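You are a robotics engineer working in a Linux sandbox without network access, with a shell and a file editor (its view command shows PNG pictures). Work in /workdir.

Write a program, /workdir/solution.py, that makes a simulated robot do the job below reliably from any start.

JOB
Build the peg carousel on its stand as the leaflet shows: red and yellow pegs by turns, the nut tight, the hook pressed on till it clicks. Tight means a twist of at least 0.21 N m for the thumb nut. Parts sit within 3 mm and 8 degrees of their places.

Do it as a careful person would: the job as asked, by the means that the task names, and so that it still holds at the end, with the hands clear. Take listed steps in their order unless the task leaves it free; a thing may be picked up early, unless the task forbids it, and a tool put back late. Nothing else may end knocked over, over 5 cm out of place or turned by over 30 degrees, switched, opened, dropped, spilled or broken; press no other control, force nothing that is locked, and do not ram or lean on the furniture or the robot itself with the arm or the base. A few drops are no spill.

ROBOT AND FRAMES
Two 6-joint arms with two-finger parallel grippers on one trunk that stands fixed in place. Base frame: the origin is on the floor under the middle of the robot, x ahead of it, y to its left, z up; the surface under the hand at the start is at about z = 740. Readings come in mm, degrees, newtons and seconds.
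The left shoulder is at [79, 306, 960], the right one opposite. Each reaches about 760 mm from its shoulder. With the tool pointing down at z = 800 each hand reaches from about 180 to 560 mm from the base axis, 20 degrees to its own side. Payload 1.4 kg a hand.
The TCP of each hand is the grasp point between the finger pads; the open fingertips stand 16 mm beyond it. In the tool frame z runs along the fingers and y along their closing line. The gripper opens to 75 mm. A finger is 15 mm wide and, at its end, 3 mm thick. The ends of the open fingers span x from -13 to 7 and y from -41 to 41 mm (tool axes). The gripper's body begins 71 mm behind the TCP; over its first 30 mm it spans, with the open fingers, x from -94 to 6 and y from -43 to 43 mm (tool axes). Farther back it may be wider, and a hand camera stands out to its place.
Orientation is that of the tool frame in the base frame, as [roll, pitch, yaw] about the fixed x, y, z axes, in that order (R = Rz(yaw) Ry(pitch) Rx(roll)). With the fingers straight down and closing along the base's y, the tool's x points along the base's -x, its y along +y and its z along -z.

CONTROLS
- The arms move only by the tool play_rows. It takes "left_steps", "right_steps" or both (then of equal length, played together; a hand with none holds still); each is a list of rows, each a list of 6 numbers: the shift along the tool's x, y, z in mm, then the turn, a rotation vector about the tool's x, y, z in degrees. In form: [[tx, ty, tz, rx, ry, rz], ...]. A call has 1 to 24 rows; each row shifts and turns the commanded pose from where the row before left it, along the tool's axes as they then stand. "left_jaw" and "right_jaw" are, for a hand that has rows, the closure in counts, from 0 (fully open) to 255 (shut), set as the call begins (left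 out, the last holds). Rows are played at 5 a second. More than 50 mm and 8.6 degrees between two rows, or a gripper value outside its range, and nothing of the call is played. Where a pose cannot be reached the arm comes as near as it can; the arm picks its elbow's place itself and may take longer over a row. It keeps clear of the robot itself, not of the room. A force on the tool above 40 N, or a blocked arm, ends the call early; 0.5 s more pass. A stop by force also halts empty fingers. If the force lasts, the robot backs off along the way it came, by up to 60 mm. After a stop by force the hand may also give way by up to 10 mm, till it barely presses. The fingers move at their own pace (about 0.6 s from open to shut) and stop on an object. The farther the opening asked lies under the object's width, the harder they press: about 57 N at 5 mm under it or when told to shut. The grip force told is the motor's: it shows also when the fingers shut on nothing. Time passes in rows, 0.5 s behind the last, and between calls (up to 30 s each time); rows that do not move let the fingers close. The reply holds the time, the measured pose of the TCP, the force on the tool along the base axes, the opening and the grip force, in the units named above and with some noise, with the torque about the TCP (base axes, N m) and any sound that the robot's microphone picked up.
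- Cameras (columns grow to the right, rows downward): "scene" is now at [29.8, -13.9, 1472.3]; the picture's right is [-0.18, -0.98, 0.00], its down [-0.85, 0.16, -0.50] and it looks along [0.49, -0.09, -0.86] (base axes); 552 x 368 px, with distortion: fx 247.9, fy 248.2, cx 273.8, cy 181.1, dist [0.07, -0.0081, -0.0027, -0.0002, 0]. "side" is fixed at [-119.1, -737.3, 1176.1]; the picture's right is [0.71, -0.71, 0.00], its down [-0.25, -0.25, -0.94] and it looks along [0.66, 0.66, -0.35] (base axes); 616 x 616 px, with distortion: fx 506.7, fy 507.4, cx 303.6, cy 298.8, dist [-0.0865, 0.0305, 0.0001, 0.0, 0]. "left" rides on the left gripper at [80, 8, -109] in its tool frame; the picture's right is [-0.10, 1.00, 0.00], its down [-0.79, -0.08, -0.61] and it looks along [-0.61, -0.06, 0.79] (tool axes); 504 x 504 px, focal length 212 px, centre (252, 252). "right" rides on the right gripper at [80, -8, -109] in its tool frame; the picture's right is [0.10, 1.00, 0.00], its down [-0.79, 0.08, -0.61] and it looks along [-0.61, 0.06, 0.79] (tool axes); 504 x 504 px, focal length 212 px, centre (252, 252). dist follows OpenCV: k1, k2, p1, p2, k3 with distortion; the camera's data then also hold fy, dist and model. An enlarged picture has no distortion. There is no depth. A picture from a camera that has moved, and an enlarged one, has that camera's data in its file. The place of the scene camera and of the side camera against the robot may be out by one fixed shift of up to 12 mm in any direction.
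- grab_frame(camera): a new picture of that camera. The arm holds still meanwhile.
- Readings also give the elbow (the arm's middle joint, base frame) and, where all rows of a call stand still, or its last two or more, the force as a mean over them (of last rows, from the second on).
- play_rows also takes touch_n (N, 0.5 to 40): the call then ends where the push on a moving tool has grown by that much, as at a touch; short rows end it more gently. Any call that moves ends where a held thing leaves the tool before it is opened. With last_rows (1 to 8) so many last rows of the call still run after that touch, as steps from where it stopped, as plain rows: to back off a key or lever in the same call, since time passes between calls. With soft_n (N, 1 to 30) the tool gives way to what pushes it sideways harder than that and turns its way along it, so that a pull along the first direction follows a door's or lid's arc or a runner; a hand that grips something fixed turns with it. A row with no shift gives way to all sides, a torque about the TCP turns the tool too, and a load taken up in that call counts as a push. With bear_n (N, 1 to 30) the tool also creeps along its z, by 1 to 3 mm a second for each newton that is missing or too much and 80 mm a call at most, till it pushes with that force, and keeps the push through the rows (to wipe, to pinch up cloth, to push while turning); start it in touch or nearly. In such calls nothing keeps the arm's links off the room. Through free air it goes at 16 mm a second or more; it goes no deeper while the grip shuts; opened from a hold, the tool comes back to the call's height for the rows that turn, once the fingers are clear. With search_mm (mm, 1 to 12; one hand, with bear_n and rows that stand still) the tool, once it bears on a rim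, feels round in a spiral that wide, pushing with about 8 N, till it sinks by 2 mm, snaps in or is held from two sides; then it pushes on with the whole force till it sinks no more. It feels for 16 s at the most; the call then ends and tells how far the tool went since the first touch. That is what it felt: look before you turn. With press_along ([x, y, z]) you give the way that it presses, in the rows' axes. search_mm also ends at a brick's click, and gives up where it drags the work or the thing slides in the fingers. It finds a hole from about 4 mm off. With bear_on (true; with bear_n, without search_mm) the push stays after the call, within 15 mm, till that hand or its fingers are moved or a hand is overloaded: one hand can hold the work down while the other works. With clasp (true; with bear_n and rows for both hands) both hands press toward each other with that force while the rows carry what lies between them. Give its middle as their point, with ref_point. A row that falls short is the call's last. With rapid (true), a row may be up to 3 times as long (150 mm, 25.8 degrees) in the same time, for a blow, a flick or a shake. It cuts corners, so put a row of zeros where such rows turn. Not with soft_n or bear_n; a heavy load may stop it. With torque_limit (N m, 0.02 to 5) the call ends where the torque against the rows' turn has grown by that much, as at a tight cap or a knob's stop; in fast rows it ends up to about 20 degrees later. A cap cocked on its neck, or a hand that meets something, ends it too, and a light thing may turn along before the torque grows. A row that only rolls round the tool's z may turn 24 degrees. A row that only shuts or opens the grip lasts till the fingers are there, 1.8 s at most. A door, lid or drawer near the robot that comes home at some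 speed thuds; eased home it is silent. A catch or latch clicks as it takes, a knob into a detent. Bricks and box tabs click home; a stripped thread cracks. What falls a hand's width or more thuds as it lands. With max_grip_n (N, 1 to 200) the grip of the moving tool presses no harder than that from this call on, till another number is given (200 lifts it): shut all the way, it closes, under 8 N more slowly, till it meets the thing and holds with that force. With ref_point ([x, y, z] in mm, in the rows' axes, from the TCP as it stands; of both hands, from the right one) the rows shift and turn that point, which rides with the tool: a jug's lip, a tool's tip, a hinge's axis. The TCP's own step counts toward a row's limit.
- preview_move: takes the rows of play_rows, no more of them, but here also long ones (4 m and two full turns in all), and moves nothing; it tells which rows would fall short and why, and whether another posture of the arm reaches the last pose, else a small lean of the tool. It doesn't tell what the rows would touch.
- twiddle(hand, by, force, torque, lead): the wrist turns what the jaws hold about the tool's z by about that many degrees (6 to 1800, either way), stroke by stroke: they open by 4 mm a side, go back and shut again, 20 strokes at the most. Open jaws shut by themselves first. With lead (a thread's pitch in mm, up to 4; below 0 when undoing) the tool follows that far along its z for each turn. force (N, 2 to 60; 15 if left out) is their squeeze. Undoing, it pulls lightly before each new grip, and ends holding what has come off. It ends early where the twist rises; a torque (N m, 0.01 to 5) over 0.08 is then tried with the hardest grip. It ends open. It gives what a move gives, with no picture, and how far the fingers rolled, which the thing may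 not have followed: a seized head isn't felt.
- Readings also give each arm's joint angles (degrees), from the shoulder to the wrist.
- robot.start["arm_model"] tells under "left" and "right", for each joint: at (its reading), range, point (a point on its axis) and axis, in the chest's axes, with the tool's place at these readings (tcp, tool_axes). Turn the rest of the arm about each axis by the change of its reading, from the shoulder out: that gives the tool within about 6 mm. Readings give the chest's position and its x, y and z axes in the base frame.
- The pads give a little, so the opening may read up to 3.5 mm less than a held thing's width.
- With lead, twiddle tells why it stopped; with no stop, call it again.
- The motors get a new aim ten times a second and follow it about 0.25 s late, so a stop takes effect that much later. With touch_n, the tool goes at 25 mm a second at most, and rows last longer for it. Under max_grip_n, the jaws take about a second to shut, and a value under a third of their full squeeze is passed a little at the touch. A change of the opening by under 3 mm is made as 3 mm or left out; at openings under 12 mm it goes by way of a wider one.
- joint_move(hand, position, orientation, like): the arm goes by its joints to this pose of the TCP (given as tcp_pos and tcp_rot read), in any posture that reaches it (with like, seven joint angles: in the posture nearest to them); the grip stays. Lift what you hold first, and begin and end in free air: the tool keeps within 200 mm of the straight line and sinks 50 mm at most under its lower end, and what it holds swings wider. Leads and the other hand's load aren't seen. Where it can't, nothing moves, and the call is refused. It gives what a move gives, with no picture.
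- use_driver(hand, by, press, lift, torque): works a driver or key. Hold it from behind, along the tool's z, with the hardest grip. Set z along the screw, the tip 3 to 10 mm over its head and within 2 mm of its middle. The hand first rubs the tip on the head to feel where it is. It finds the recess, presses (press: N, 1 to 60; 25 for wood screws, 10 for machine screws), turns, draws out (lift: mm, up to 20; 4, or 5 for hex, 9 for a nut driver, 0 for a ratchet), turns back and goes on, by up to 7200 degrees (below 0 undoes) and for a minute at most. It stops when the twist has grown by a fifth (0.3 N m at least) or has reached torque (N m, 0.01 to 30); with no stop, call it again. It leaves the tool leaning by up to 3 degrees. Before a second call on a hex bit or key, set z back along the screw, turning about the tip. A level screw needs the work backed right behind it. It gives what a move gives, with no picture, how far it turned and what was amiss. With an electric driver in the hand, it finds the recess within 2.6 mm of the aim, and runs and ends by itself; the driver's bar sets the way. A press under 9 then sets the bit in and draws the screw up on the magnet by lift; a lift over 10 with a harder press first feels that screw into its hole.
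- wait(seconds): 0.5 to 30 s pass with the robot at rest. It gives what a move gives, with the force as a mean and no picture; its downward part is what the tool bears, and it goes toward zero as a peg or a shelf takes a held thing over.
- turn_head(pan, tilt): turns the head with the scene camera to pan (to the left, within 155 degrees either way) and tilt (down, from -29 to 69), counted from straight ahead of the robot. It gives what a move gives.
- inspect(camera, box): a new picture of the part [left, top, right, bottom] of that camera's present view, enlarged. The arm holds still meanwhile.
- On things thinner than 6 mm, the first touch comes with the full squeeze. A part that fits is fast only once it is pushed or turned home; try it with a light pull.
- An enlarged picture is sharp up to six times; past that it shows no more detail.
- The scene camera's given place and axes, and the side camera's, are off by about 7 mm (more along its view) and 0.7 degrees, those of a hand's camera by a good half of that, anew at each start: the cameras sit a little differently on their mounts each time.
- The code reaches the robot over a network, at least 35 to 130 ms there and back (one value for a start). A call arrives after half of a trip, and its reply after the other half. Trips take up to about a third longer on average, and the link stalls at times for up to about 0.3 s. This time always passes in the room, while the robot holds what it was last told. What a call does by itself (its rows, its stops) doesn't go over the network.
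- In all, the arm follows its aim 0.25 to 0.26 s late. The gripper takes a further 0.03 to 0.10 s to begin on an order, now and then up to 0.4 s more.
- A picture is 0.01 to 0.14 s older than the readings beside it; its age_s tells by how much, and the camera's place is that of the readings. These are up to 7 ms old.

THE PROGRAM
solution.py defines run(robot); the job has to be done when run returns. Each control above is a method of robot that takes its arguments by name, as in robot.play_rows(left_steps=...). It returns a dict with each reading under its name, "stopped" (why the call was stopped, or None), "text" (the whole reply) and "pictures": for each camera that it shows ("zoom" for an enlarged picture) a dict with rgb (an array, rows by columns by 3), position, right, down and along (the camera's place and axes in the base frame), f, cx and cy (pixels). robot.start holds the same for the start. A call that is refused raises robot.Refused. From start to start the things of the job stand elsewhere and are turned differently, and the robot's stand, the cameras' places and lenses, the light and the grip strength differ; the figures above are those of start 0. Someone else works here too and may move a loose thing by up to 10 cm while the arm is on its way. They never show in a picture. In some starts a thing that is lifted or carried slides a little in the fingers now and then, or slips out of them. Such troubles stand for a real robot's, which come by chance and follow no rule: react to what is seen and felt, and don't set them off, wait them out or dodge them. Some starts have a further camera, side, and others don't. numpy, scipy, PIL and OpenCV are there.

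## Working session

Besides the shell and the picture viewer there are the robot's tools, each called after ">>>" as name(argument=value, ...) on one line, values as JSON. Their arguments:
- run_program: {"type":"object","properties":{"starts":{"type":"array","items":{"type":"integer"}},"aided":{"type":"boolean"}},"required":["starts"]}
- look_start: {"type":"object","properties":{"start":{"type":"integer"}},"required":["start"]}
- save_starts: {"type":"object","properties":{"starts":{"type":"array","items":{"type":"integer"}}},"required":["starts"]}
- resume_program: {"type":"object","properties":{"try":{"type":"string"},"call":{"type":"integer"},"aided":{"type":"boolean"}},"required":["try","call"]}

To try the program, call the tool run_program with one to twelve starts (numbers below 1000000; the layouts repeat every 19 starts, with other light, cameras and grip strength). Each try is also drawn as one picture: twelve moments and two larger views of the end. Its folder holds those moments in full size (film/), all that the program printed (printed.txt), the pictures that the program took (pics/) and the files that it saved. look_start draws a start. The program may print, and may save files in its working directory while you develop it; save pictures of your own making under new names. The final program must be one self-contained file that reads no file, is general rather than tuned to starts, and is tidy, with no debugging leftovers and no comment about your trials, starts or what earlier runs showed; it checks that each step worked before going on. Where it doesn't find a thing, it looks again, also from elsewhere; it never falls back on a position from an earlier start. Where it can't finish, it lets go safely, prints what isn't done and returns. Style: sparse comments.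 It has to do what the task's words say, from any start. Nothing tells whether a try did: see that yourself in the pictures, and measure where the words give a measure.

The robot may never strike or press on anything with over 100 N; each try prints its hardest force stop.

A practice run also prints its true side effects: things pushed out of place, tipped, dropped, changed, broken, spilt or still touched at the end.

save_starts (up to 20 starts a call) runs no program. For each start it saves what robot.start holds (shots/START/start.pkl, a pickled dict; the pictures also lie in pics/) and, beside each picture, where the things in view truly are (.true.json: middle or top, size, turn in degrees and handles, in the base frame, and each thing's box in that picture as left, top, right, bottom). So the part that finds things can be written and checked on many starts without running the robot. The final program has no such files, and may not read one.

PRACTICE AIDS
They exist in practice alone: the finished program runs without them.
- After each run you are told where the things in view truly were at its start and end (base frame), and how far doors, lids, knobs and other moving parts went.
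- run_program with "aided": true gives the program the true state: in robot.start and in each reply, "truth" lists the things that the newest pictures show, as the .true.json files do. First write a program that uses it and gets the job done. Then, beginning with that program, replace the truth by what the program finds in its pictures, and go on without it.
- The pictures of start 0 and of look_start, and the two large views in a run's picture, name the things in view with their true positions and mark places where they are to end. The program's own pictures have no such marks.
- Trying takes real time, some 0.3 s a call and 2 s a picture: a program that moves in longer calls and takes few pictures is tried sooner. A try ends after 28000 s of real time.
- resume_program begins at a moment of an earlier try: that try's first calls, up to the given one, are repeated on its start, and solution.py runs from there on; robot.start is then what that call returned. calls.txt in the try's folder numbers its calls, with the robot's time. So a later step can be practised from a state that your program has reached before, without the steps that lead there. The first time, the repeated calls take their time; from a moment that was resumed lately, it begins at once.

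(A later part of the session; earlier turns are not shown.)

```bash
cd /workdir; wc -l src/*.py; cat src/l_job.py src/m_run.py src/k_fasten.py
```

```text
   178 src/a_math.py
   125 src/b_solid.py
    89 src/c_model.py
   300 src/d_vision.py
   203 src/e_arm.py
   329 src/f_find.py
   144 src/g_room.py
   130 src/h_plan.py
   406 src/h_route.py
   497 src/i_see.py
   313 src/j_skill.py
   223 src/k_fasten.py
   177 src/l_job.py
    11 src/m_run.py
  3125 total


# ---------------------------------------------------------------- the job

class Builder(Fitter):
    """Decides what to do next, till the carousel stands."""

    def open_places(self, kinds):
        filled = [p.place for p in self.world.parts]
        return [place for kind in kinds for place in PLACES[kind] if place not in filled]

    def seats(self, part):
        """The open seats for a part. The far arms go in first, as the near ones would be in the hand's way."""
        places = self.open_places([part.kind])
        if part.kind == 'arm':
            places = [p for p in places if abs(wrap(p[1])) == min(abs(wrap(a)) for _, a in places)]
        return [(place, T) for place in places for T in PLACES[part.kind][place]]

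    def plan(self, part, aside=False, holder=None):
        goals = np.array([self.seat(*seat) for seat in self.seats(part)])
        t = time.process_time()  #DBG
        leg = Route(self.planner, part, goals, holder).first_leg(aside)
        note('plan', part.kind, 'held' if holder else part.centre.round(), 'aside' * aside, leg.hand, leg.action, '%.1f' % leg.cost, 'cpu %.1f' % (time.process_time() - t))  #DBG
        return leg

    def lay(self, arm, target):
        """Put the held part on the mat or hang it in the rack. Returns whether it was let go."""
        if arm.held.kind in PEGS and hanging(target):
            drop = target[2, 3] - RACK_TOP
            return self.fit(arm, None, shifted(target, -drop * EZ), drop)
        return self.put_down(arm, target)

    def move(self, part, leg, aside=False):
        """Take a part up and bring it to its place, or to a spot from where it gets there more easily."""
        if not self.pick(part, leg):
            return
        arm = self.arms[leg.hand]
        for _ in range(5):
            leg = self.plan(part, aside, arm)
            if leg.cost == NEVER or leg.action == 'take':
                break
            if leg.action == 'pass':
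                arm = self.hand_over(arm, leg)
            elif self.lay(arm, leg.target) if leg.action == 'stop' else self.fit(arm, *self.seats(part)[leg.target], leg.detail):
                return
        raise Trouble(f'no way on with a {part.kind}')

    def perched(self, part):
        """Whether a peg hangs by a corner of its head on the outside of the rack, from where it may fall."""
        x, y, z = part.centre
        return part.kind in PEGS and 35 < z < 42 and 8 < min(abs(x - slot) for slot in RACK_X) < 27 and RACK_Y[0] - 12 < y < RACK_Y[1] + 12

    def shut_in(self, part):
        """Whether the growing carousel would make a part hard to get at."""
        if np.hypot(*part.centre[:2]) > 260:
            return False
        cloud = self.world.cloud(part)
        now, later = (self.planner.takes(part, near).min() for near in (cloud, np.r_[cloud, CAROUSELS[part.kind]]))
        return later > (now + 0.5 if part.kind == 'arm' else max(now + 1.0, 3.2))

    def make_room(self):
        """Move a part that is badly off where it is. Returns whether there was one."""
        loose = sorted((p for p in self.world.loose() if p.moves < 3), key=lambda p: p.centre[0])
        for part in itertools.chain(filter(self.perched, loose), filter(self.shut_in, loose)):
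            leg = self.plan(part, part.kind != 'arm')
            if leg.cost < NEVER:
                self.move(part, leg, part.kind != 'arm')
                return True
        return False

    def free(self, part):
        """Help a part that can't be taken: put a neighbour aside or slide it. Returns whether anything was tried."""
        near = [p for p in self.world.loose() if p is not part and np.linalg.norm(p.centre - part.centre) < 170]
        near.sort(key=lambda p: np.linalg.norm(p.centre - part.centre))
        for n, other in enumerate(near[:4]):
            if self.planner.takes(part, self.world.cloud(part, *near[:n + 1])).min() < NEVER:
                leg = self.plan(other, aside=True)
                if leg.cost < NEVER:
                    self.move(other, leg, aside=True)
                    return True
        way = plan_slide(self.planner, part)
        if way:
            self.slide(part, *way)
        return bool(way)

    def step(self):
        """The kinds of part whose turn it is, or None."""
        slack = [p.kind for p in self.world.parts if p.place and p.kind in ('nut', 'hook') and not p.fast]
        return next((step for step in STEPS if self.open_places(step) or step[0] in slack), None)

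    def advance(self, step):
        """Do the next thing for a step."""
        if not self.open_places(step):
            part = next(p for p in self.world.parts if p.kind in step and p.place)
            if part.kind == 'nut':
                return self.tighten(part)
            part.place = None
        if step == STEPS[0] and self.make_room():
            return
        due = [p for p in self.world.loose() if p.kind in step and self.open_places([p.kind])]
        if not due:
            if not self.search([kind for kind in step if self.open_places([kind])]):
                raise Trouble(f'no {step[0]} is seen')
            return
        due.sort(key=lambda p: self.planner.takes(p, self.world.cloud(p)).min())
        best = (Leg(), None)
        for part in due:
            best = min(best, (self.plan(part), part), key=lambda b: b[0].cost)
            if best[0].cost < 3.5:
                break
        if best[1]:
            self.move(best[1], best[0])
        elif not any(self.free(part) for part in due):
            raise Trouble(f'a {due[0].kind} is out of reach')

    def clear(self):
        """Get the hands free and away from the work."""
        for arm in self.arms.values():
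            if arm.held and arm.width < 3:
                arm.held = None
            if self.room(arm, arm.q[None])[0] < 10:
                if arm.squeeze > 2 and not arm.held:
                    arm.jaw(min(arm.width + 12, 75))
                for path in self.escapes(arm, arm.q)[:1]:
                    with contextlib.suppress(Trouble):
                        arm.follow(path[1:])
        for arm in self.arms.values():
            if arm.held:
                leg = self.plan(arm.held, True, arm)
                if not self.lay(arm, leg.target if leg.action == 'stop' else arm.held.lay):
                    raise Trouble('a part could not be put down')

    def undone(self):
        if self.world is None:
            return ['nothing is built']
        missing = [f'{len(self.open_places([kind]))} x {kind} not in place' for kind in SHAPES if self.open_places([kind])]
        return missing + [f'{p.kind} not fast' for p in self.world.parts if p.kind in ('nut', 'hook') and p.place and not p.fast]

    def build(self):
        """Work till a look at the whole shows the job done."""
        troubles, troubled, checked = 0, False, STEPS[0]
        for _ in range(200):
            save_state(self)  #DBG
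            try:
                step = self.step()
                if troubled or (step != checked and step in (STEPS[1], PEGS, None)):
                    self.clear()
                    self.survey()
                    troubled, checked = False, self.step()
                elif step:
                    self.advance(step)
                else:
                    return
            except (Trouble, self.rig.robot.Refused, ArithmeticError, LookupError, ValueError) as trouble:  #DBG
                note('TROUBLE', trouble, '' if isinstance(trouble, Trouble) else traceback.format_exc())  #DBG
#FIN            except (Trouble, self.rig.robot.Refused, ArithmeticError, LookupError, ValueError):
                troubled, troubles = True, troubles + 1
                if troubles > 36:
                    raise
        raise Trouble('the work does not come to an end')

    def leave(self):
        """Put down what is held and take the hands away, as far as that goes."""
        for _ in range(3 * bool(self.world)):
            with contextlib.suppress(Trouble, self.rig.robot.Refused):
                self.clear()
        for arm in self.arms.values():
            with contextlib.suppress(Trouble, self.rig.robot.Refused):
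                if arm.held:
                    self.set_down(arm)
                if self.world:
                    self.park(arm)

    def set_down(self, arm):
        """Lower the held part onto whatever is under it and let go."""
        arm.line(shifted(arm.tool(), -EZ * apply(arm.load(), arm.held.shape.corners)[:, 2].min()), step=4, free=False, touch_n=8)
        self.release(arm, arm.load())


def run(robot):
    builder = Builder(robot)
    try:
        builder.begin()
        builder.build()
    except (Trouble, robot.Refused) as trouble:
        print('Giving up:', trouble)
        builder.leave()
    print('Not done: ' + ', '.join(builder.undone()) if builder.undone() else 'The carousel is built.')


# ---------------------------------------------------------------- fitting parts

# The point of a part that goes in first, how far it goes in, and how well it has to be aimed.
MATE = {'arm': (0, 0, -10.4), 'red': (0, 0, -50), 'yellow': (0, 0, -50), 'cover': (0, 0, 0), 'nut': (0, 0, 0), 'hook': (0, 0, 0)}
ENTRY = {'arm': 10.4, 'red': 50.2, 'yellow': 50.2, **{kind: STUD_TOP - z for kind, z in STACK.items()}}
SLACK = {'arm': 0.35, 'red': 0.7, 'yellow': 0.7, 'cover': 0.45, 'nut': 0.45, 'hook': 0.4}
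# A part feels for its hole on a line through it: how far out, how high over the rim, and the push outward and up.
SWEEP = np.array([(-2, 2.5, 0, 0), (-2, 1.2, 0, 0), (-2, 0, 0, 0), (-2, -0.8, 0, -1.5), (-2, -0.8, 0.5, -3), (-1.2, -0.8, 1.2, -3.5),
                  (-0.4, -0.8, 1.2, -3.5), (0.4, -0.8, 1.2, -3.5), (1.2, -0.8, 1.2, -3.5), (2, -0.8, 1.2, -3.5)])
DIP = np.array([(0, high, 0, 0) for high in np.linspace(2.5, -7.5, 7)])
# How high over its place a part stays till it is screwed or pressed home.
PROUD = {'nut': 8.7, 'hook': 3.0}
PITCH, TWIST, WRIST_FRICTION = 1.5, 0.29, 0.08


def nut_grip(tilt):
    """A grip that keeps the fingertips above the nut's underside."""
    R = rot(EY, tilt) @ DOWN
    return pose(R, [0, 0, 2.2 + 6 * abs(R[2, 0])] - R @ [1, 0, TIP])


def angles(first, last):
    return np.linspace(first, last, int(abs(last - first) / 8) + 2)[1:]


class Fitter(Handler):
    """Fits parts to the carousel, screws the nut down and presses the hook home."""

    def seat(self, place, seat):
        """Where a pose on the ideal carousel lies on the real one. A seat with no place is one in the rack."""
        base = self.socket(place)
        return (base.T @ inv(PLACES['arm'][base.place][0]) if base else self.world.hub if place else STILL) @ seat

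    def sight(self, eyes, place, seat):
        """Look at the part in the last of some hands and at its place. Returns the tool's pose for the part to sit there."""
        arm = eyes[-1]
        part = arm.held
        mouth = apply(self.seat(place, seat), MATE[part.kind]) + EZ * ENTRY[part.kind]
        views = self.anchored(eyes, place, np.r_[apply(arm.load(), part.shape.corners), round_about(mouth, 12)], [(part.shape, arm.load())])
        if not self.see_held(arm, views):
            raise Trouble(f'a {part.kind} is not seen in the fingers')
        return self.seat(place, seat) @ arm.grip

    def hover(self, arm, place, seat):
        """Bring the held part over its place, and the other hand to watch. Returns the hands that see it."""
        part, other, T = arm.held, self.other(arm), self.seat(place, seat)
        self.park(other)
        q, margin = arm.joints(shifted(np.array([T] * 3), np.c_[HOVER[part.kind] + np.array([20, 10, 0])] * EZ) @ arm.grip)
        self.travel(arm, q[np.r_[margin[:2] > 1, True].argmax()])
        self.see_held(arm)
        q, margin = arm.joints(shifted(T, EZ * HOVER[part.kind]) @ arm.grip)
        if margin > 0 and self.room(arm, q[None])[0] > 2:
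            arm.line(arm.tool(q))
        self.look(arm)
        mouth = apply(T, MATE[part.kind]) + EZ * ENTRY[part.kind]
        points = np.r_[apply(arm.load(), SKINS[part.shape][::30]), round_about(mouth + 8 * EZ, 5)]
        watched = self.watch(other, points, self.world.bodies(), mouth - (arm.tool() @ arm.mount)[:3, 3])
        return [other, arm][not watched:]

    def lower(self, eyes, place, seat, target, drop):
        """Try the held part in its place, and lower it to the end if it goes in. Returns whether it did, and its height."""
        arm = eyes[-1]
        kind = arm.held.kind

        def off(T):
            return offset_from(arm.tool(), T, apply(inv(arm.grip), MATE[kind]))[:3]

        point, steps, axes = apply(inv(arm.grip), MATE[kind]), DIP if kind in PEGS else SWEEP, np.array([arm.outward(target), EZ])
        path = shifted(np.array([target] * len(steps)), steps[:, :2] @ axes + ENTRY[kind] * EZ)
        arm.line(path[0], step=4)
        left = arm.settle(path[0], point, near=(0.9, SLACK[kind], 1.2), lean=0.8)
        e0 = offset_from(arm.tool(), path[0], point)  #DBG
        if left > 6:
            note('held back', e0)  #DBG
            return False, off(target)[2]
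        arm.follow([q + arm.lead(q, point, push @ axes) for q, push in zip(arm.joints(path[1:])[0], steps[1:, 2:])], free=False)
        e1 = offset_from(arm.tool(), target, point)  #DBG
        target = self.sight(eyes, place, seat)
        note('enter', place, 'left %.1f' % left, 'q2 %.0f' % arm.q[2], axes[0][:2], e0[:3], e1[:3], offset_from(arm.tool(), target, apply(inv(arm.grip), MATE[kind])), arm.force)  #DBG
        if off(target)[2] > ENTRY[kind] - 2.5 or np.hypot(*off(target)[:2]) > 6:
            return False, off(target)[2]
        arm.line(shifted(target, EZ * (drop if kind in PEGS else -2.0)), step=3, free=False)
        if abs(off(target)[2] - drop) > 2.5:
            target = self.sight(eyes, place, seat)
        note('down', offset_from(arm.tool(), target, apply(inv(arm.grip), MATE[kind])), arm.force)  #DBG
        return off(target)[2] < PROUD.get(kind, drop) + 4.5 and np.hypot(*off(target)[:2]) < 6, off(target)[2]

    def fit(self, arm, place, seat, drop):
        """Put the held part in its place, let go and see that it sits. Returns False if its grip won't do for that."""
        part, planned = arm.held, self.seat(place, seat) @ arm.grip
        with self.trying(arm, planned):
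            eyes = self.hover(arm, place, seat)
            for attempt in range(7):
                target = self.sight(eyes, place, seat)
                low = shifted(target, EZ * drop)[None]
                if gripper_room(low, arm.width, self.world.cloud())[0] < 0 or arm.joints(low)[1] < 0 or gap(planned, target)[1] > 25:
                    note('poor grip', gap(planned, target), gripper_room(low, arm.width, self.world.cloud()), arm.joints(low)[1])  #DBG
                    self.planner.failed[arm.hand].append(target)
                    arm.line(shifted(arm.tool(), EZ * 12))
                    return False
                search = SLACK[part.kind] * min(attempt // 2, 2) * (rot(EZ, 137.5 * attempt) @ EX)
                entered, high = self.lower(eyes, place, seat, shifted(target, search), drop)
                if entered:
                    break
                arm.line(shifted(arm.tool(), EZ * (ENTRY[part.kind] + 5 - min(high, ENTRY[part.kind]))), step=2)
            else:
                raise Trouble(f'a {part.kind} does not go in')
            if part.kind == 'hook':
                part.fast = self.press_home(arm)
            self.release(arm, shifted(self.seat(place, seat), EZ * high * (part.kind == 'nut')), place)
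            if not self.sits(part, eyes):
                raise Trouble(f'a {part.kind} does not sit')
        return True

    def bear(self, arm, point, forces):
        """Bear down with a point of the tool, with each of some forces in turn."""
        lead = arm.lead(arm.q, point, -EZ)
        arm.play([arm.q + lead * f + np.where(lead > 0, arm.lag[1], arm.lag[0]) * np.minimum(np.abs(lead) * f, 1) for f in forces])

    def press_home(self, arm):
        """Press the held hook down. Returns whether it clicked."""
        point, heard = inv(arm.grip)[:3, 3], self.rig.clicks
        T0 = arm.tool()  #DBG
        with contextlib.suppress(Trouble):
            for force in range(6, 34, 3):
                self.bear(arm, point, [force - 2, force - 1, force])
                note('press', force, offset_from(arm.tool(), T0, point), arm.force, arm.moment)  #DBG
                if self.rig.clicks > heard:
                    break
            self.bear(arm, point, [force * 0.6, force * 0.3, 0])
        return self.rig.clicks > heard

    def best_stroke(self):
        """The hand and grip that turn the nut farthest in one go, with the first and the last angle."""
        yaws, cloud, best = np.arange(-360.0, 360, 5), self.world.cloud(), (-NEVER, None)
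        for arm in self.arms.values():
            for tilt in np.arange(-45, 46, 5):
                T = pose(rot(EZ, yaws), apply(self.world.hub, EZ * STACK['nut'])) @ nut_grip(tilt)
                q, margin = arm.joints(T)
                fine = (margin > 5) & (arm.joints(shifted(T, 40 * EZ))[1] > 0) & (self.world.wrist_room(arm.hand, q) > 15)
                if fine.any():
                    fine[fine] = gripper_room(shifted(T[fine], 6 * EZ), 46, cloud) > 3
                for first, last in np.flatnonzero(np.diff(np.r_[0, fine, 0])).reshape(-1, 2):
                    failures = sum(unlike(T[first:last], X).min() < 0.5 for X in self.planner.failed[arm.hand])
                    worth = min(yaws[last - 1] - yaws[first], 190) - abs(tilt) - 2 * max(50 - q[last - 1, 2], 0) - 40 * failures
                    if last - first > 6:
                        best = max(best, (worth, (arm, nut_grip(tilt), yaws[last - 1], yaws[first])), key=lambda b: b[0])
        if best[1] is None:
            raise Trouble('no hand can turn the nut')
        return best[1]

    def see_nut(self, arm, nut):
        """Find how high the nut is on the stud. Returns whether it was seen."""
        self.look(arm)
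        seen = self.refit(nut, [self.zoom(arm, round_about(nut.centre, 20))], spread([1, 1, 3], 1))
        nut.T = pose(None, nut.T[:3, 3])
        return seen

    def tighten(self, nut):
        """Run the nut down with a light grip, then twist it tight in small steps."""
        arm, grip, first, last = self.best_stroke()
        note('stroke', arm.hand, to_vec(grip), first, last)  #DBG

        def at(yaws, sink=0.0):
            return shifted(pose(rot(EZ, yaws), nut.T[:3, 3]) @ grip, np.multiply.outer(-np.asarray(sink), EZ))

        self.park(self.other(arm))
        with self.trying(arm, at(first)):
            arm.jaw(46)
            self.travel(arm, arm.joints(at(first, -30))[0])
            self.see_nut(arm, nut)
            arm.line(at(first), step=5)
            force, before, unseen, stiff = 40, np.inf, 0, False
            for _ in range(60):
                unseen = 0 if self.see_nut(arm, nut) else unseen + 1
                left = nut.T[2, 3] - STACK['nut']
                firm, before = stiff or left < 1.0 or (left < 1.8 and before - left < 0.15), left
                if unseen > 2 or not any(arm.settle(at(first), near=(1.0, 1.0, 0.7), lean=1.0) < most for most in (1.5, 2.5, 3.5)):
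                    raise Trouble('the fingers do not get round the nut')
                e0 = offset_from(arm.tool(), at(first), ORIGIN)  #DBG
                arm.jaw(0, force if firm else 10)
                note('regrip', 'gap %.2f' % left, firm, e0, offset_from(arm.tool(), at(first), ORIGIN), arm.width, arm.squeeze)  #DBG
                if firm:
                    twist, end = self.twist(arm, at, first, last)
                    force = min(force + 10, 80) if twist > 0.12 else force
                else:
                    twist, (stiff, end) = 0, self.spin(arm, at, first, max(last, first - (left - 0.4) / PITCH * 360))
                arm.jaw(46)
                if twist >= TWIST:
                    arm.line(shifted(arm.tool(), 30 * EZ), step=6)
                    for part in self.world.parts:
                        part.fast |= bool(part.place)
                    return
                nut.T = shifted(nut.T, -EZ * min((first - end) / 360 * PITCH, max(left, 0)))
                arm.follow(arm.joints(at(angles(end, first), -1.0))[0])
            raise Trouble('the nut does not get tight')

    def spin(self, arm, at, first, last):
        """Turn the lightly gripped nut in one go. Returns whether it was too stiff for that, and the angle reached."""
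        yaws = angles(first, last)
        path = arm.joints(at(yaws, (first - yaws) / 360 * PITCH))[0]
        try:
            arm.follow([q + arm.lead(q, ORIGIN, -2.0 * EZ) for q in path], free=False)
        except Trouble:
            return True, yaws[np.abs(path - arm.q).sum(1).argmin()]
        note('turned', first - last, offset_from(arm.tool(), at(last), ORIGIN), arm.force, arm.moment, arm.width)  #DBG
        return False, last

    def twist(self, arm, at, yaw, last):
        """Turn the gripped nut step by step. Returns the twist that it stood, beyond the wrist's friction, and the angle."""
        felt, most = [0.0, 0.0], 0.0
        while yaw > last + 3 and most < TWIST and most - max(felt[-4:]) < 0.08:
            yaw = max(yaw - (10 if max(felt[-2:]) < 0.1 and len(felt) > 4 else 3.5), last)
            try:
                arm.follow([arm.joints(at(yaw))[0]], free=False)
            except Trouble:
                return max(most, 0.15), yaw
            felt.append(arm.moment[2] - WRIST_FRICTION)
            most = max(most, np.mean(felt[-3:]))
            note('twist', yaw, '%.2f' % felt[-1], offset_from(arm.tool(), at(yaw), ORIGIN), arm.width)  #DBG
        return most, yaw
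```

```bash
cd /workdir; cat src/j_skill.py
```

```text
# ---------------------------------------------------------------- taking parts up and putting them down

GRIP_FORCE, DRAG_FORCE = 40, 4.0
ROLLS = [turned(STILL, rot(EX, a), SHAPES['arm'].solids[0].centre) for a in (180, 90, -90)]
UPTURN = ROLLS[0]
OUTLOOKS = np.array([rot(EZ, yaw) @ rot(EY, -tilt) @ DOWN @ rot(EZ, roll) for yaw in range(0, 360, 20)
                     for tilt in (0, 20, 40, 60) for roll in range(-150, 181 if tilt else -149, 30)])


def centred(grip, planned):
    """A grip as the closing fingers leave it: square to them and in their middle."""
    R = swing(grip[:3, 1], planned[:3, 1]) @ grip[:3, :3]
    return pose(R, grip[:3, 3] + planned[:3, 1] * (planned[:3, 1] @ (planned[:3, 3] - grip[:3, 3])))


def squared(grip):
    """The two grips that may come of closing on an arm's bar across its corners, with their grades."""
    middle, closing = SHAPES['arm'].solids[0].centre, grip[:3, 1]
    return [(turned(grip, swing(closing, axis * np.sign(axis @ closing)), middle), grade)
            for axis, grade in ((EY, SURE), (EZ, INTERIM))]


class Handler(Worker):
    """Takes parts up, passes them on, slides them and puts them down."""

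    @contextlib.contextmanager
    def trying(self, arm, T):
        """Plans shun a tool pose at which a step ends in trouble."""
        try:
            yield
        except Trouble:
            self.planner.failed[arm.hand].append(T)
            raise

    def in_sight(self, arm, part, T, shunned):
        """How well a hand's camera shows a part from a tool pose, from 0 to 1, given lines of sight that were no good."""
        P, eye = apply(part.T, SKINS[part.shape][::8]), (T @ arm.mount)[:3, 3]
        bodies, sight = self.world.bodies(part) + gripper_bodies(T, arm.width), unit(eye - part.centre)
        hidden = np.any([shape.hides(apply(inv(X), P), apply(inv(X), eye), 0) for shape, X in bodies], 0)
        end_on = [part.T[:3, 0], -part.T[:3, 0]] * (part.kind == 'arm')
        return (1 - hidden.mean()) * ramp(sight[2], 0.0, 0.4) * np.prod([ramp(angle(sight, way), 15, 45) for way in shunned + end_on])

    def vantage(self, arm, part, shunned):
        """The joints from which a hand sees a part much better than it does now, or None."""
        now = self.in_sight(arm, part, arm.tool(), shunned)
        note('in sight', '%.2f' % now)  #DBG
        if now > 0.6:
            return None
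        T = np.concatenate([pose(OUTLOOKS, part.centre - OUTLOOKS @ apply(arm.mount, far * GAZE)) for far in (215, 280)])
        q, margin = arm.joints(T)
        k = np.flatnonzero(margin > 6)
        k = k[np.argsort(np.abs(q[k] - arm.q).sum(1))[:200]]
        k = k[self.room(arm, q[k]) > 16][:90] if len(k) else k
        worth = [self.in_sight(arm, part, T[n], shunned) - np.abs(q[n] - arm.q).sum() / 1000 - 0.1 * (n >= len(OUTLOOKS)) for n in k]
        return q[k[np.argmax(worth)]] if max(worth, default=0) > now + 0.05 else None

    def examine(self, arm, part):
        """Look closely at a loose part, from elsewhere if it doesn't show well from where the hand is."""
        home, shunned = arm.q, []
        for _ in range(2):
            better = self.vantage(arm, part, shunned)
            if better is not None:
                self.travel(arm, better)
            self.look(arm)
            if self.fit_lying(part, self.zoom(arm, round_about(apply(part.T, part.shape.corners), 14))):
                break
            shunned.append(unit((arm.tool() @ arm.mount)[:3, 3] - part.centre))
        else:
            self.duds[part.kind].append(part.T)
            raise Trouble(f'a {part.kind} is not where it was')
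        if np.abs(arm.q - home).max() > 1:
            self.travel(arm, home)
            self.look(arm)

    def fit_lying(self, part, view):
        """Find how a loose part lies from a close view. Returns whether it is there."""
        kind, others, colour = part.kind, self.world.bodies(part), COLOURS[part.kind]
        alike = [(shape, T) for shape, T in others if (shape.colour == colour).any()]
        weight = evidence(view, colour, masked(view, alike + [(shape, view.T @ T) for shape, T in view.blind]))
        shaded, least_support = view.shaded(colour), 0.4 if kind == 'nut' else 0.48

        def fitted(starts, likely, settle=True):
            return [judged(shaded, kind, weight, T, others, likely, settle) for T in starts]

        def plausible(fit):
            return fit[1] + fit[2] > 0.7 and fit[2] > least_support

        def rank(fit):
            return fit[0] * (0.2 + fit[2]) * (1 if plausible(fit) else 0.8)

        fits = fitted([part.T], 1.0) + fitted([part.T], 0.95, False) + fitted(part.rivals, 0.9)
        _, _, support, T = max(fits, key=rank)
        if support < 0.78 or not balanced(part.shape, T, others) or kind == 'arm' and tab_shows(view, T, others):
            sight = unit(part.centre - self.scene.T[:3, 3])
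            ways = [sight] + [way for way in part.T[:3, :3].T if abs(way[2]) < 0.7]
            fits += fitted([shifted(part.T, way * far) for way in ways for far in (-18, -8, 8, 18)], 0.85)
            fits += fitted([shifted(part.T, sight * far) for far in (-10, 10)], 0.8, False)
            fits += fitted(guesses(view, kind, weight, view.pixel(part.centre))[:6], 0.85)
            rolled = [T] + [T @ roll for roll in ROLLS if kind == 'arm']
            fits += fitted(rolled[1:], 0.9) + fitted([levelled(kind, X) for X in rolled], 0.95)
            T = max(fits, key=rank)[3]
            fits += fitted([shifted(X, X[:3, 0] * far) for X in (T, levelled(kind, T)) for far in range(-12, 13, 6)], 0.92)
        best = max(fits, key=rank)
        note('examine', kind, 'mean %.2f sup %.2f' % best[1:3], np.argmax([rank(f) for f in fits]), offset_from(best[3], part.T, part.shape.centre), view=view, bodies=[(part.shape, best[3])])  #DBG
        if plausible(best):
            part.T = part.lay = nearest_twin(kind, best[3], part.T)
            part.rivals = []
        return plausible(best)

    def between_fingers(self, arm, part):
        """Whether a part still lies as it did, now that the open fingers stand round it."""
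        view, others = self.hand_view(arm, [132, 132, 372, 372]), self.world.bodies(part)
        shown, whole = (visible_edges(view, part.shape, part.T, hiding, 9999)[1].sum() for hiding in (others, ()))
        grazing = unit(view.T[:3, 3] - part.centre)[2] < 0.25
        return shown < max(0.5 * whole, 12) or self.refit(part, [view], spread(1.5, 2)) or grazing

    def approach(self, arm, T, opening):
        """Bring a hand to where it looks at a tool pose, with the other hand out of the way."""
        self.park(self.other(arm))
        if abs(arm.width - opening) > 5:
            arm.jaw(opening)
        self.travel(arm, arm.joints(backed(T, LOOK_BACK))[0])

    def close_on(self, arm, T, grasps, g, opening):
        """Shut the fingers on a part that is at pose T."""
        if grasps.grade[g] == ROUGH:
            arm.jaw(0, 6)
        arm.jaw(0, GRIP_FORCE)
        note('grip', 'width %.1f of %.1f' % (arm.width, grasps.width[g]), offset_from(arm.tool(), T @ grasps.T[g], ORIGIN))  #DBG
        if not -4.5 - 3 * (grasps.grade[g] == ROUGH) < arm.width - grasps.width[g] < 4 or arm.width < 3:
            arm.jaw(opening)
            arm.line(backed(arm.tool(), LOOK_BACK))
            raise Trouble('the fingers missed a part')
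        arm.grip, arm.grade = centred(inv(T) @ arm.tool(), grasps.T[g]), grasps.grade[g]

    def pick(self, part, leg):
        """Take a part up. Returns False if it lies otherwise than the plan had it."""
        arm, grasps, cloud = self.arms[leg.hand], GRASPS[part.kind], self.world.cloud(part)
        grasp, width = grasps.T[leg.g], grasps.width[[leg.g]]
        planned = part.T @ grasp
        with self.trying(arm, planned):
            self.approach(arm, planned, min(width[0] + 34, 75))
            self.examine(arm, part)
            T = part.T @ grasp
            T = shifted(T, EZ * np.clip(0.8 - floor_room(T[None], width + OPENINGS[0])[0], 0, 2.0))
            far, turn = gap(planned, T)
            (cost,), (opening,) = self.planner.access(T[None], width, cloud)
            lift, = self.planner.lifts(part, T[None], width, cloud)
            if far > 8 or turn > 12 or cost == NEVER or not lift.any() or arm.joints(np.array([T, shifted(T, lift)]))[1].min() < -0.5:
                note('replan', '%.1f %.1f' % (far, turn), cost, lift)  #DBG
                self.planner.failed[arm.hand].append(planned)
                return False
            arm.jaw(opening)
            arm.line(backed(T, 30), step=8)
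            arm.line(T, step=5)
            off = arm.settle(T, near=(1.0, 1.0, 0.8), lean=1.2, tries=12)
            note('at', '%.1f' % off, offset_from(arm.tool(), T, ORIGIN), arm.force)  #DBG
            if off > 3.2 or not self.between_fingers(arm, part):
                arm.line(backed(arm.tool(), LOOK_BACK), step=8)
                raise Trouble(f'the fingers do not get round a {part.kind}')
            self.close_on(arm, part.T, grasps, leg.g, opening)
            # Too wide a grip on a hanging peg has the rack in it as well.
            for rise in (2, 4):
                if part.kind in PEGS and hanging(part.T) and arm.width > width[0] + 0.3:
                    arm.jaw(opening)
                    arm.settle(shifted(T, rise * EZ), near=(1.0, 1.0, 0.6), lean=1.2, tries=6)
                    self.close_on(arm, part.T, grasps, leg.g, opening)
            arm.held, part.T, part.lay = part, None, part.T
            part.moves += 1
            self.lift(arm, lift)
            self.see_held(arm)
            part.lay = shifted(arm.load(), -lift)
        return True

    def lift(self, arm, shift):
        """Lift the gripped part. If it doesn't come, it is let go where it was."""
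        start, part, width = arm.tool(), arm.held, arm.width
        for share in (15 / np.linalg.norm(shift), 1):
            goal = shifted(start, share * shift)
            with contextlib.suppress(Trouble):
                arm.line(goal, step=5)
            note('lift', offset_from(arm.tool(), goal, ORIGIN), arm.force)  #DBG
            short = gap(arm.tool(), goal)[0]
            if short > 20 or short > 6 and arm.force[2] < -6:
                with contextlib.suppress(Trouble):
                    arm.line(start if arm.width > width - 3 else arm.tool(), step=5)
                self.release(arm, part.lay)
                raise Trouble(f'a {part.kind} does not come up')

    def see_held(self, arm, views=None):
        """Find how the part sits in the fingers. Returns whether it was seen."""
        part, tool = arm.held, arm.tool()
        if arm.width < 3:
            raise Trouble(f'a {part.kind} slipped out')
        views = views or [self.zoom(arm, round_about(apply(arm.load(), part.shape.corners), 12))]
        doubt = doubt_of([2.5, 1.2, 2.5], [1.5, 5, 1.5], tool)
        grips = squared(arm.grip) if arm.grade == ROUGH and arm.width < 12.6 else [(arm.grip, arm.grade)]
        if part.kind == 'hook' or grips[0][1] == ROUGH:
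            spin = np.r_[ORIGIN, 8 * arm.load()[:3, 2 if part.kind == 'hook' else 0]]
            doubt += np.outer(spin, spin)

        def near(T, scale):
            return self.locate(views, part.shape, T, scale * doubt, lambda _: self.world.bodies())

        fits = [(*near(tool @ inv(grip), 1), grade) for grip, grade in grips]
        support, T, seen, grade = max(fits, key=lambda fit: fit[0])
        if support < 0.58:
            slid = near(T, 8)
            fits.append(slid)  #DBG
            if slid[0] > support + 0.08:
                support, T, seen = slid
        # From above, an arm that lies on its back looks much like one that doesn't.
        if part.kind == 'arm' and min((met for _, met, shown in seen if shown > 0.3), default=0) < 0.68:
            upturned = near(T @ UPTURN, 3)
            fits.append(upturned)  #DBG
            if upturned[0] > max(support + 0.08, 0.6):
                (support, T, seen), part.lay = upturned, part.lay @ UPTURN
        note('held', part.kind, ['%.2f' % f[0] for f in fits], to_vec(inv(tool) @ T @ arm.grip), *['%.2f %.1f' % f[1:] for f in seen], views=views, bodies=[(part.shape, T)])  #DBG
        if support > 0.4:
            arm.grip, arm.grade = inv(T) @ tool, grade
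        return support > 0.4

    def hand_over(self, giver, leg):
        """Pass the held part to the other hand, which is returned."""
        taker, part = self.other(giver), giver.held
        grasps, g = GRASPS[part.kind], leg.detail
        opening = grasps.width[g] + 14
        self.park(taker)
        with self.trying(taker, leg.target @ grasps.T[g]):
            self.travel(giver, giver.joints(leg.target @ giver.grip)[0])
            self.look(giver)
            self.see_held(giver)
            T = giver.load()
            taker.jaw(opening + 20)
            self.travel(taker, taker.joints(backed(T @ grasps.T[g], LOOK_BACK))[0])
            self.look(taker)
            for back, doubt in ((22, doubt_of(3.5, 3)), (0, doubt_of(2, 2))):
                near = self.zoom(taker, round_about(apply(T, part.shape.corners), 10))
                near.others = []
                support, X, _ = self.locate([near], part.shape, T, doubt, lambda X: gripper_bodies(X @ giver.grip, giver.width))
                note('offer', '%.2f' % support, offset_from(X, T, part.shape.centre), view=near, bodies=[(part.shape, X)] + gripper_bodies(X @ giver.grip, giver.width))  #DBG
                if support < 0.35 or giver.width < 3:
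                    taker.line(backed(taker.tool(), 30))
                    raise Trouble('a hand does not see what the other offers')
                T = X
                taker.jaw(opening)
                taker.line(backed(T @ grasps.T[g], back), step=5)
            taker.settle(T @ grasps.T[g], near=(1.2, 1.2, 1.2), lean=1.5, tries=8)
            self.close_on(taker, T, grasps, g, opening)
        giver.jaw(giver.width + 12)
        giver.held, taker.held, part.passed = None, part, True
        giver.line(backed(giver.tool(), LOOK_BACK), step=7)
        self.park(giver)
        self.see_held(taker)
        return taker

    def release(self, arm, T, place=None):
        part = arm.held
        arm.jaw(arm.width + 9)
        part.T, part.lay, part.place, part.passed, arm.held = T, T, place, False, None
        arm.line(backed(arm.tool(), LOOK_BACK - 10), step=7)

    def put_down(self, arm, target):
        """Lay the held part on the mat. Returns False if its grip won't do for that."""
        kind, planned = arm.held.kind, target @ arm.grip
        self.park(self.other(arm))
        with self.trying(arm, planned):
            self.travel(arm, arm.joints(shifted(planned, EZ * 30))[0])
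            self.look(arm)
            self.see_held(arm)
            T = shifted(target, EZ * 0.5) @ arm.grip
            T = shifted(T, EZ * max(-floor_room(T[None], arm.width + 9)[0], 0))
            if gap(planned, T)[1] > 12 or arm.joints(T)[1] < -2:
                note('poor grip', gap(planned, T), arm.joints(T)[1])  #DBG
                return False
            arm.line(T, step=4)
            self.release(arm, target)
        if not steady(kind, target):
            self.survey()
        return True

    def slide(self, part, hand, T, shift):
        """Slide a part with the tips of the shut fingers, which first touch it at pose T."""
        arm, touch, pushing = self.arms[hand], inv(part.T) @ T, part.kind != 'cover'
        run_up = -RUN_UP * unit(shift) if pushing else 3 * EZ
        self.planner.failed[hand].append(T)
        self.approach(arm, shifted(T, run_up), 40)
        self.examine(arm, part)
        moved = (apply(part.T @ touch, TIP * EZ) - apply(T, TIP * EZ)) * [1, 1, not pushing]
        # Between fixed things the fingers keep to their planned line.
        if stroke_room(shifted(T, moved)[None], run_up, shift, self.world.cloud(part))[0] < 2:
            aside = moved - (moved @ unit(shift)) * unit(shift)
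            if np.linalg.norm(aside) > 3:
                return
            moved -= aside
        if np.linalg.norm(moved) > 12 or gap(part.T @ touch, T)[1] > 25 and pushing:
            return
        T = shifted(T, moved)
        arm.jaw(0, 10)
        arm.line(backed(shifted(T, run_up), 12), step=7)
        arm.line(shifted(T, run_up), step=4)
        arm.settle(shifted(T, run_up), TIP * EZ, near=(1.2, 1.2, 0.8), lean=1.5, tries=4)
        along = np.r_[np.zeros(3), np.linspace(0, 1, int(np.linalg.norm(shift) / 4) + 2)]
        path = arm.joints(shifted(np.array([T] * len(along)), along[:, None] * shift))[0]
        arm.follow([q + arm.lead(q, TIP * EZ, -EZ * DRAG_FORCE * min(n / 3, not pushing)) for n, q in enumerate(path)],
                   free=False, touch_n=15)
        note('slid', offset_from(arm.tool(), shifted(T, shift), TIP * EZ), arm.force)  #DBG
        arm.line(shifted(arm.tool(), -3 * unit(shift) if pushing else 6 * EZ), step=3)
        arm.line(backed(arm.tool(), LOOK_BACK), step=7)
        part.T = part.lay = shifted(part.T, shift)
        self.survey()
```

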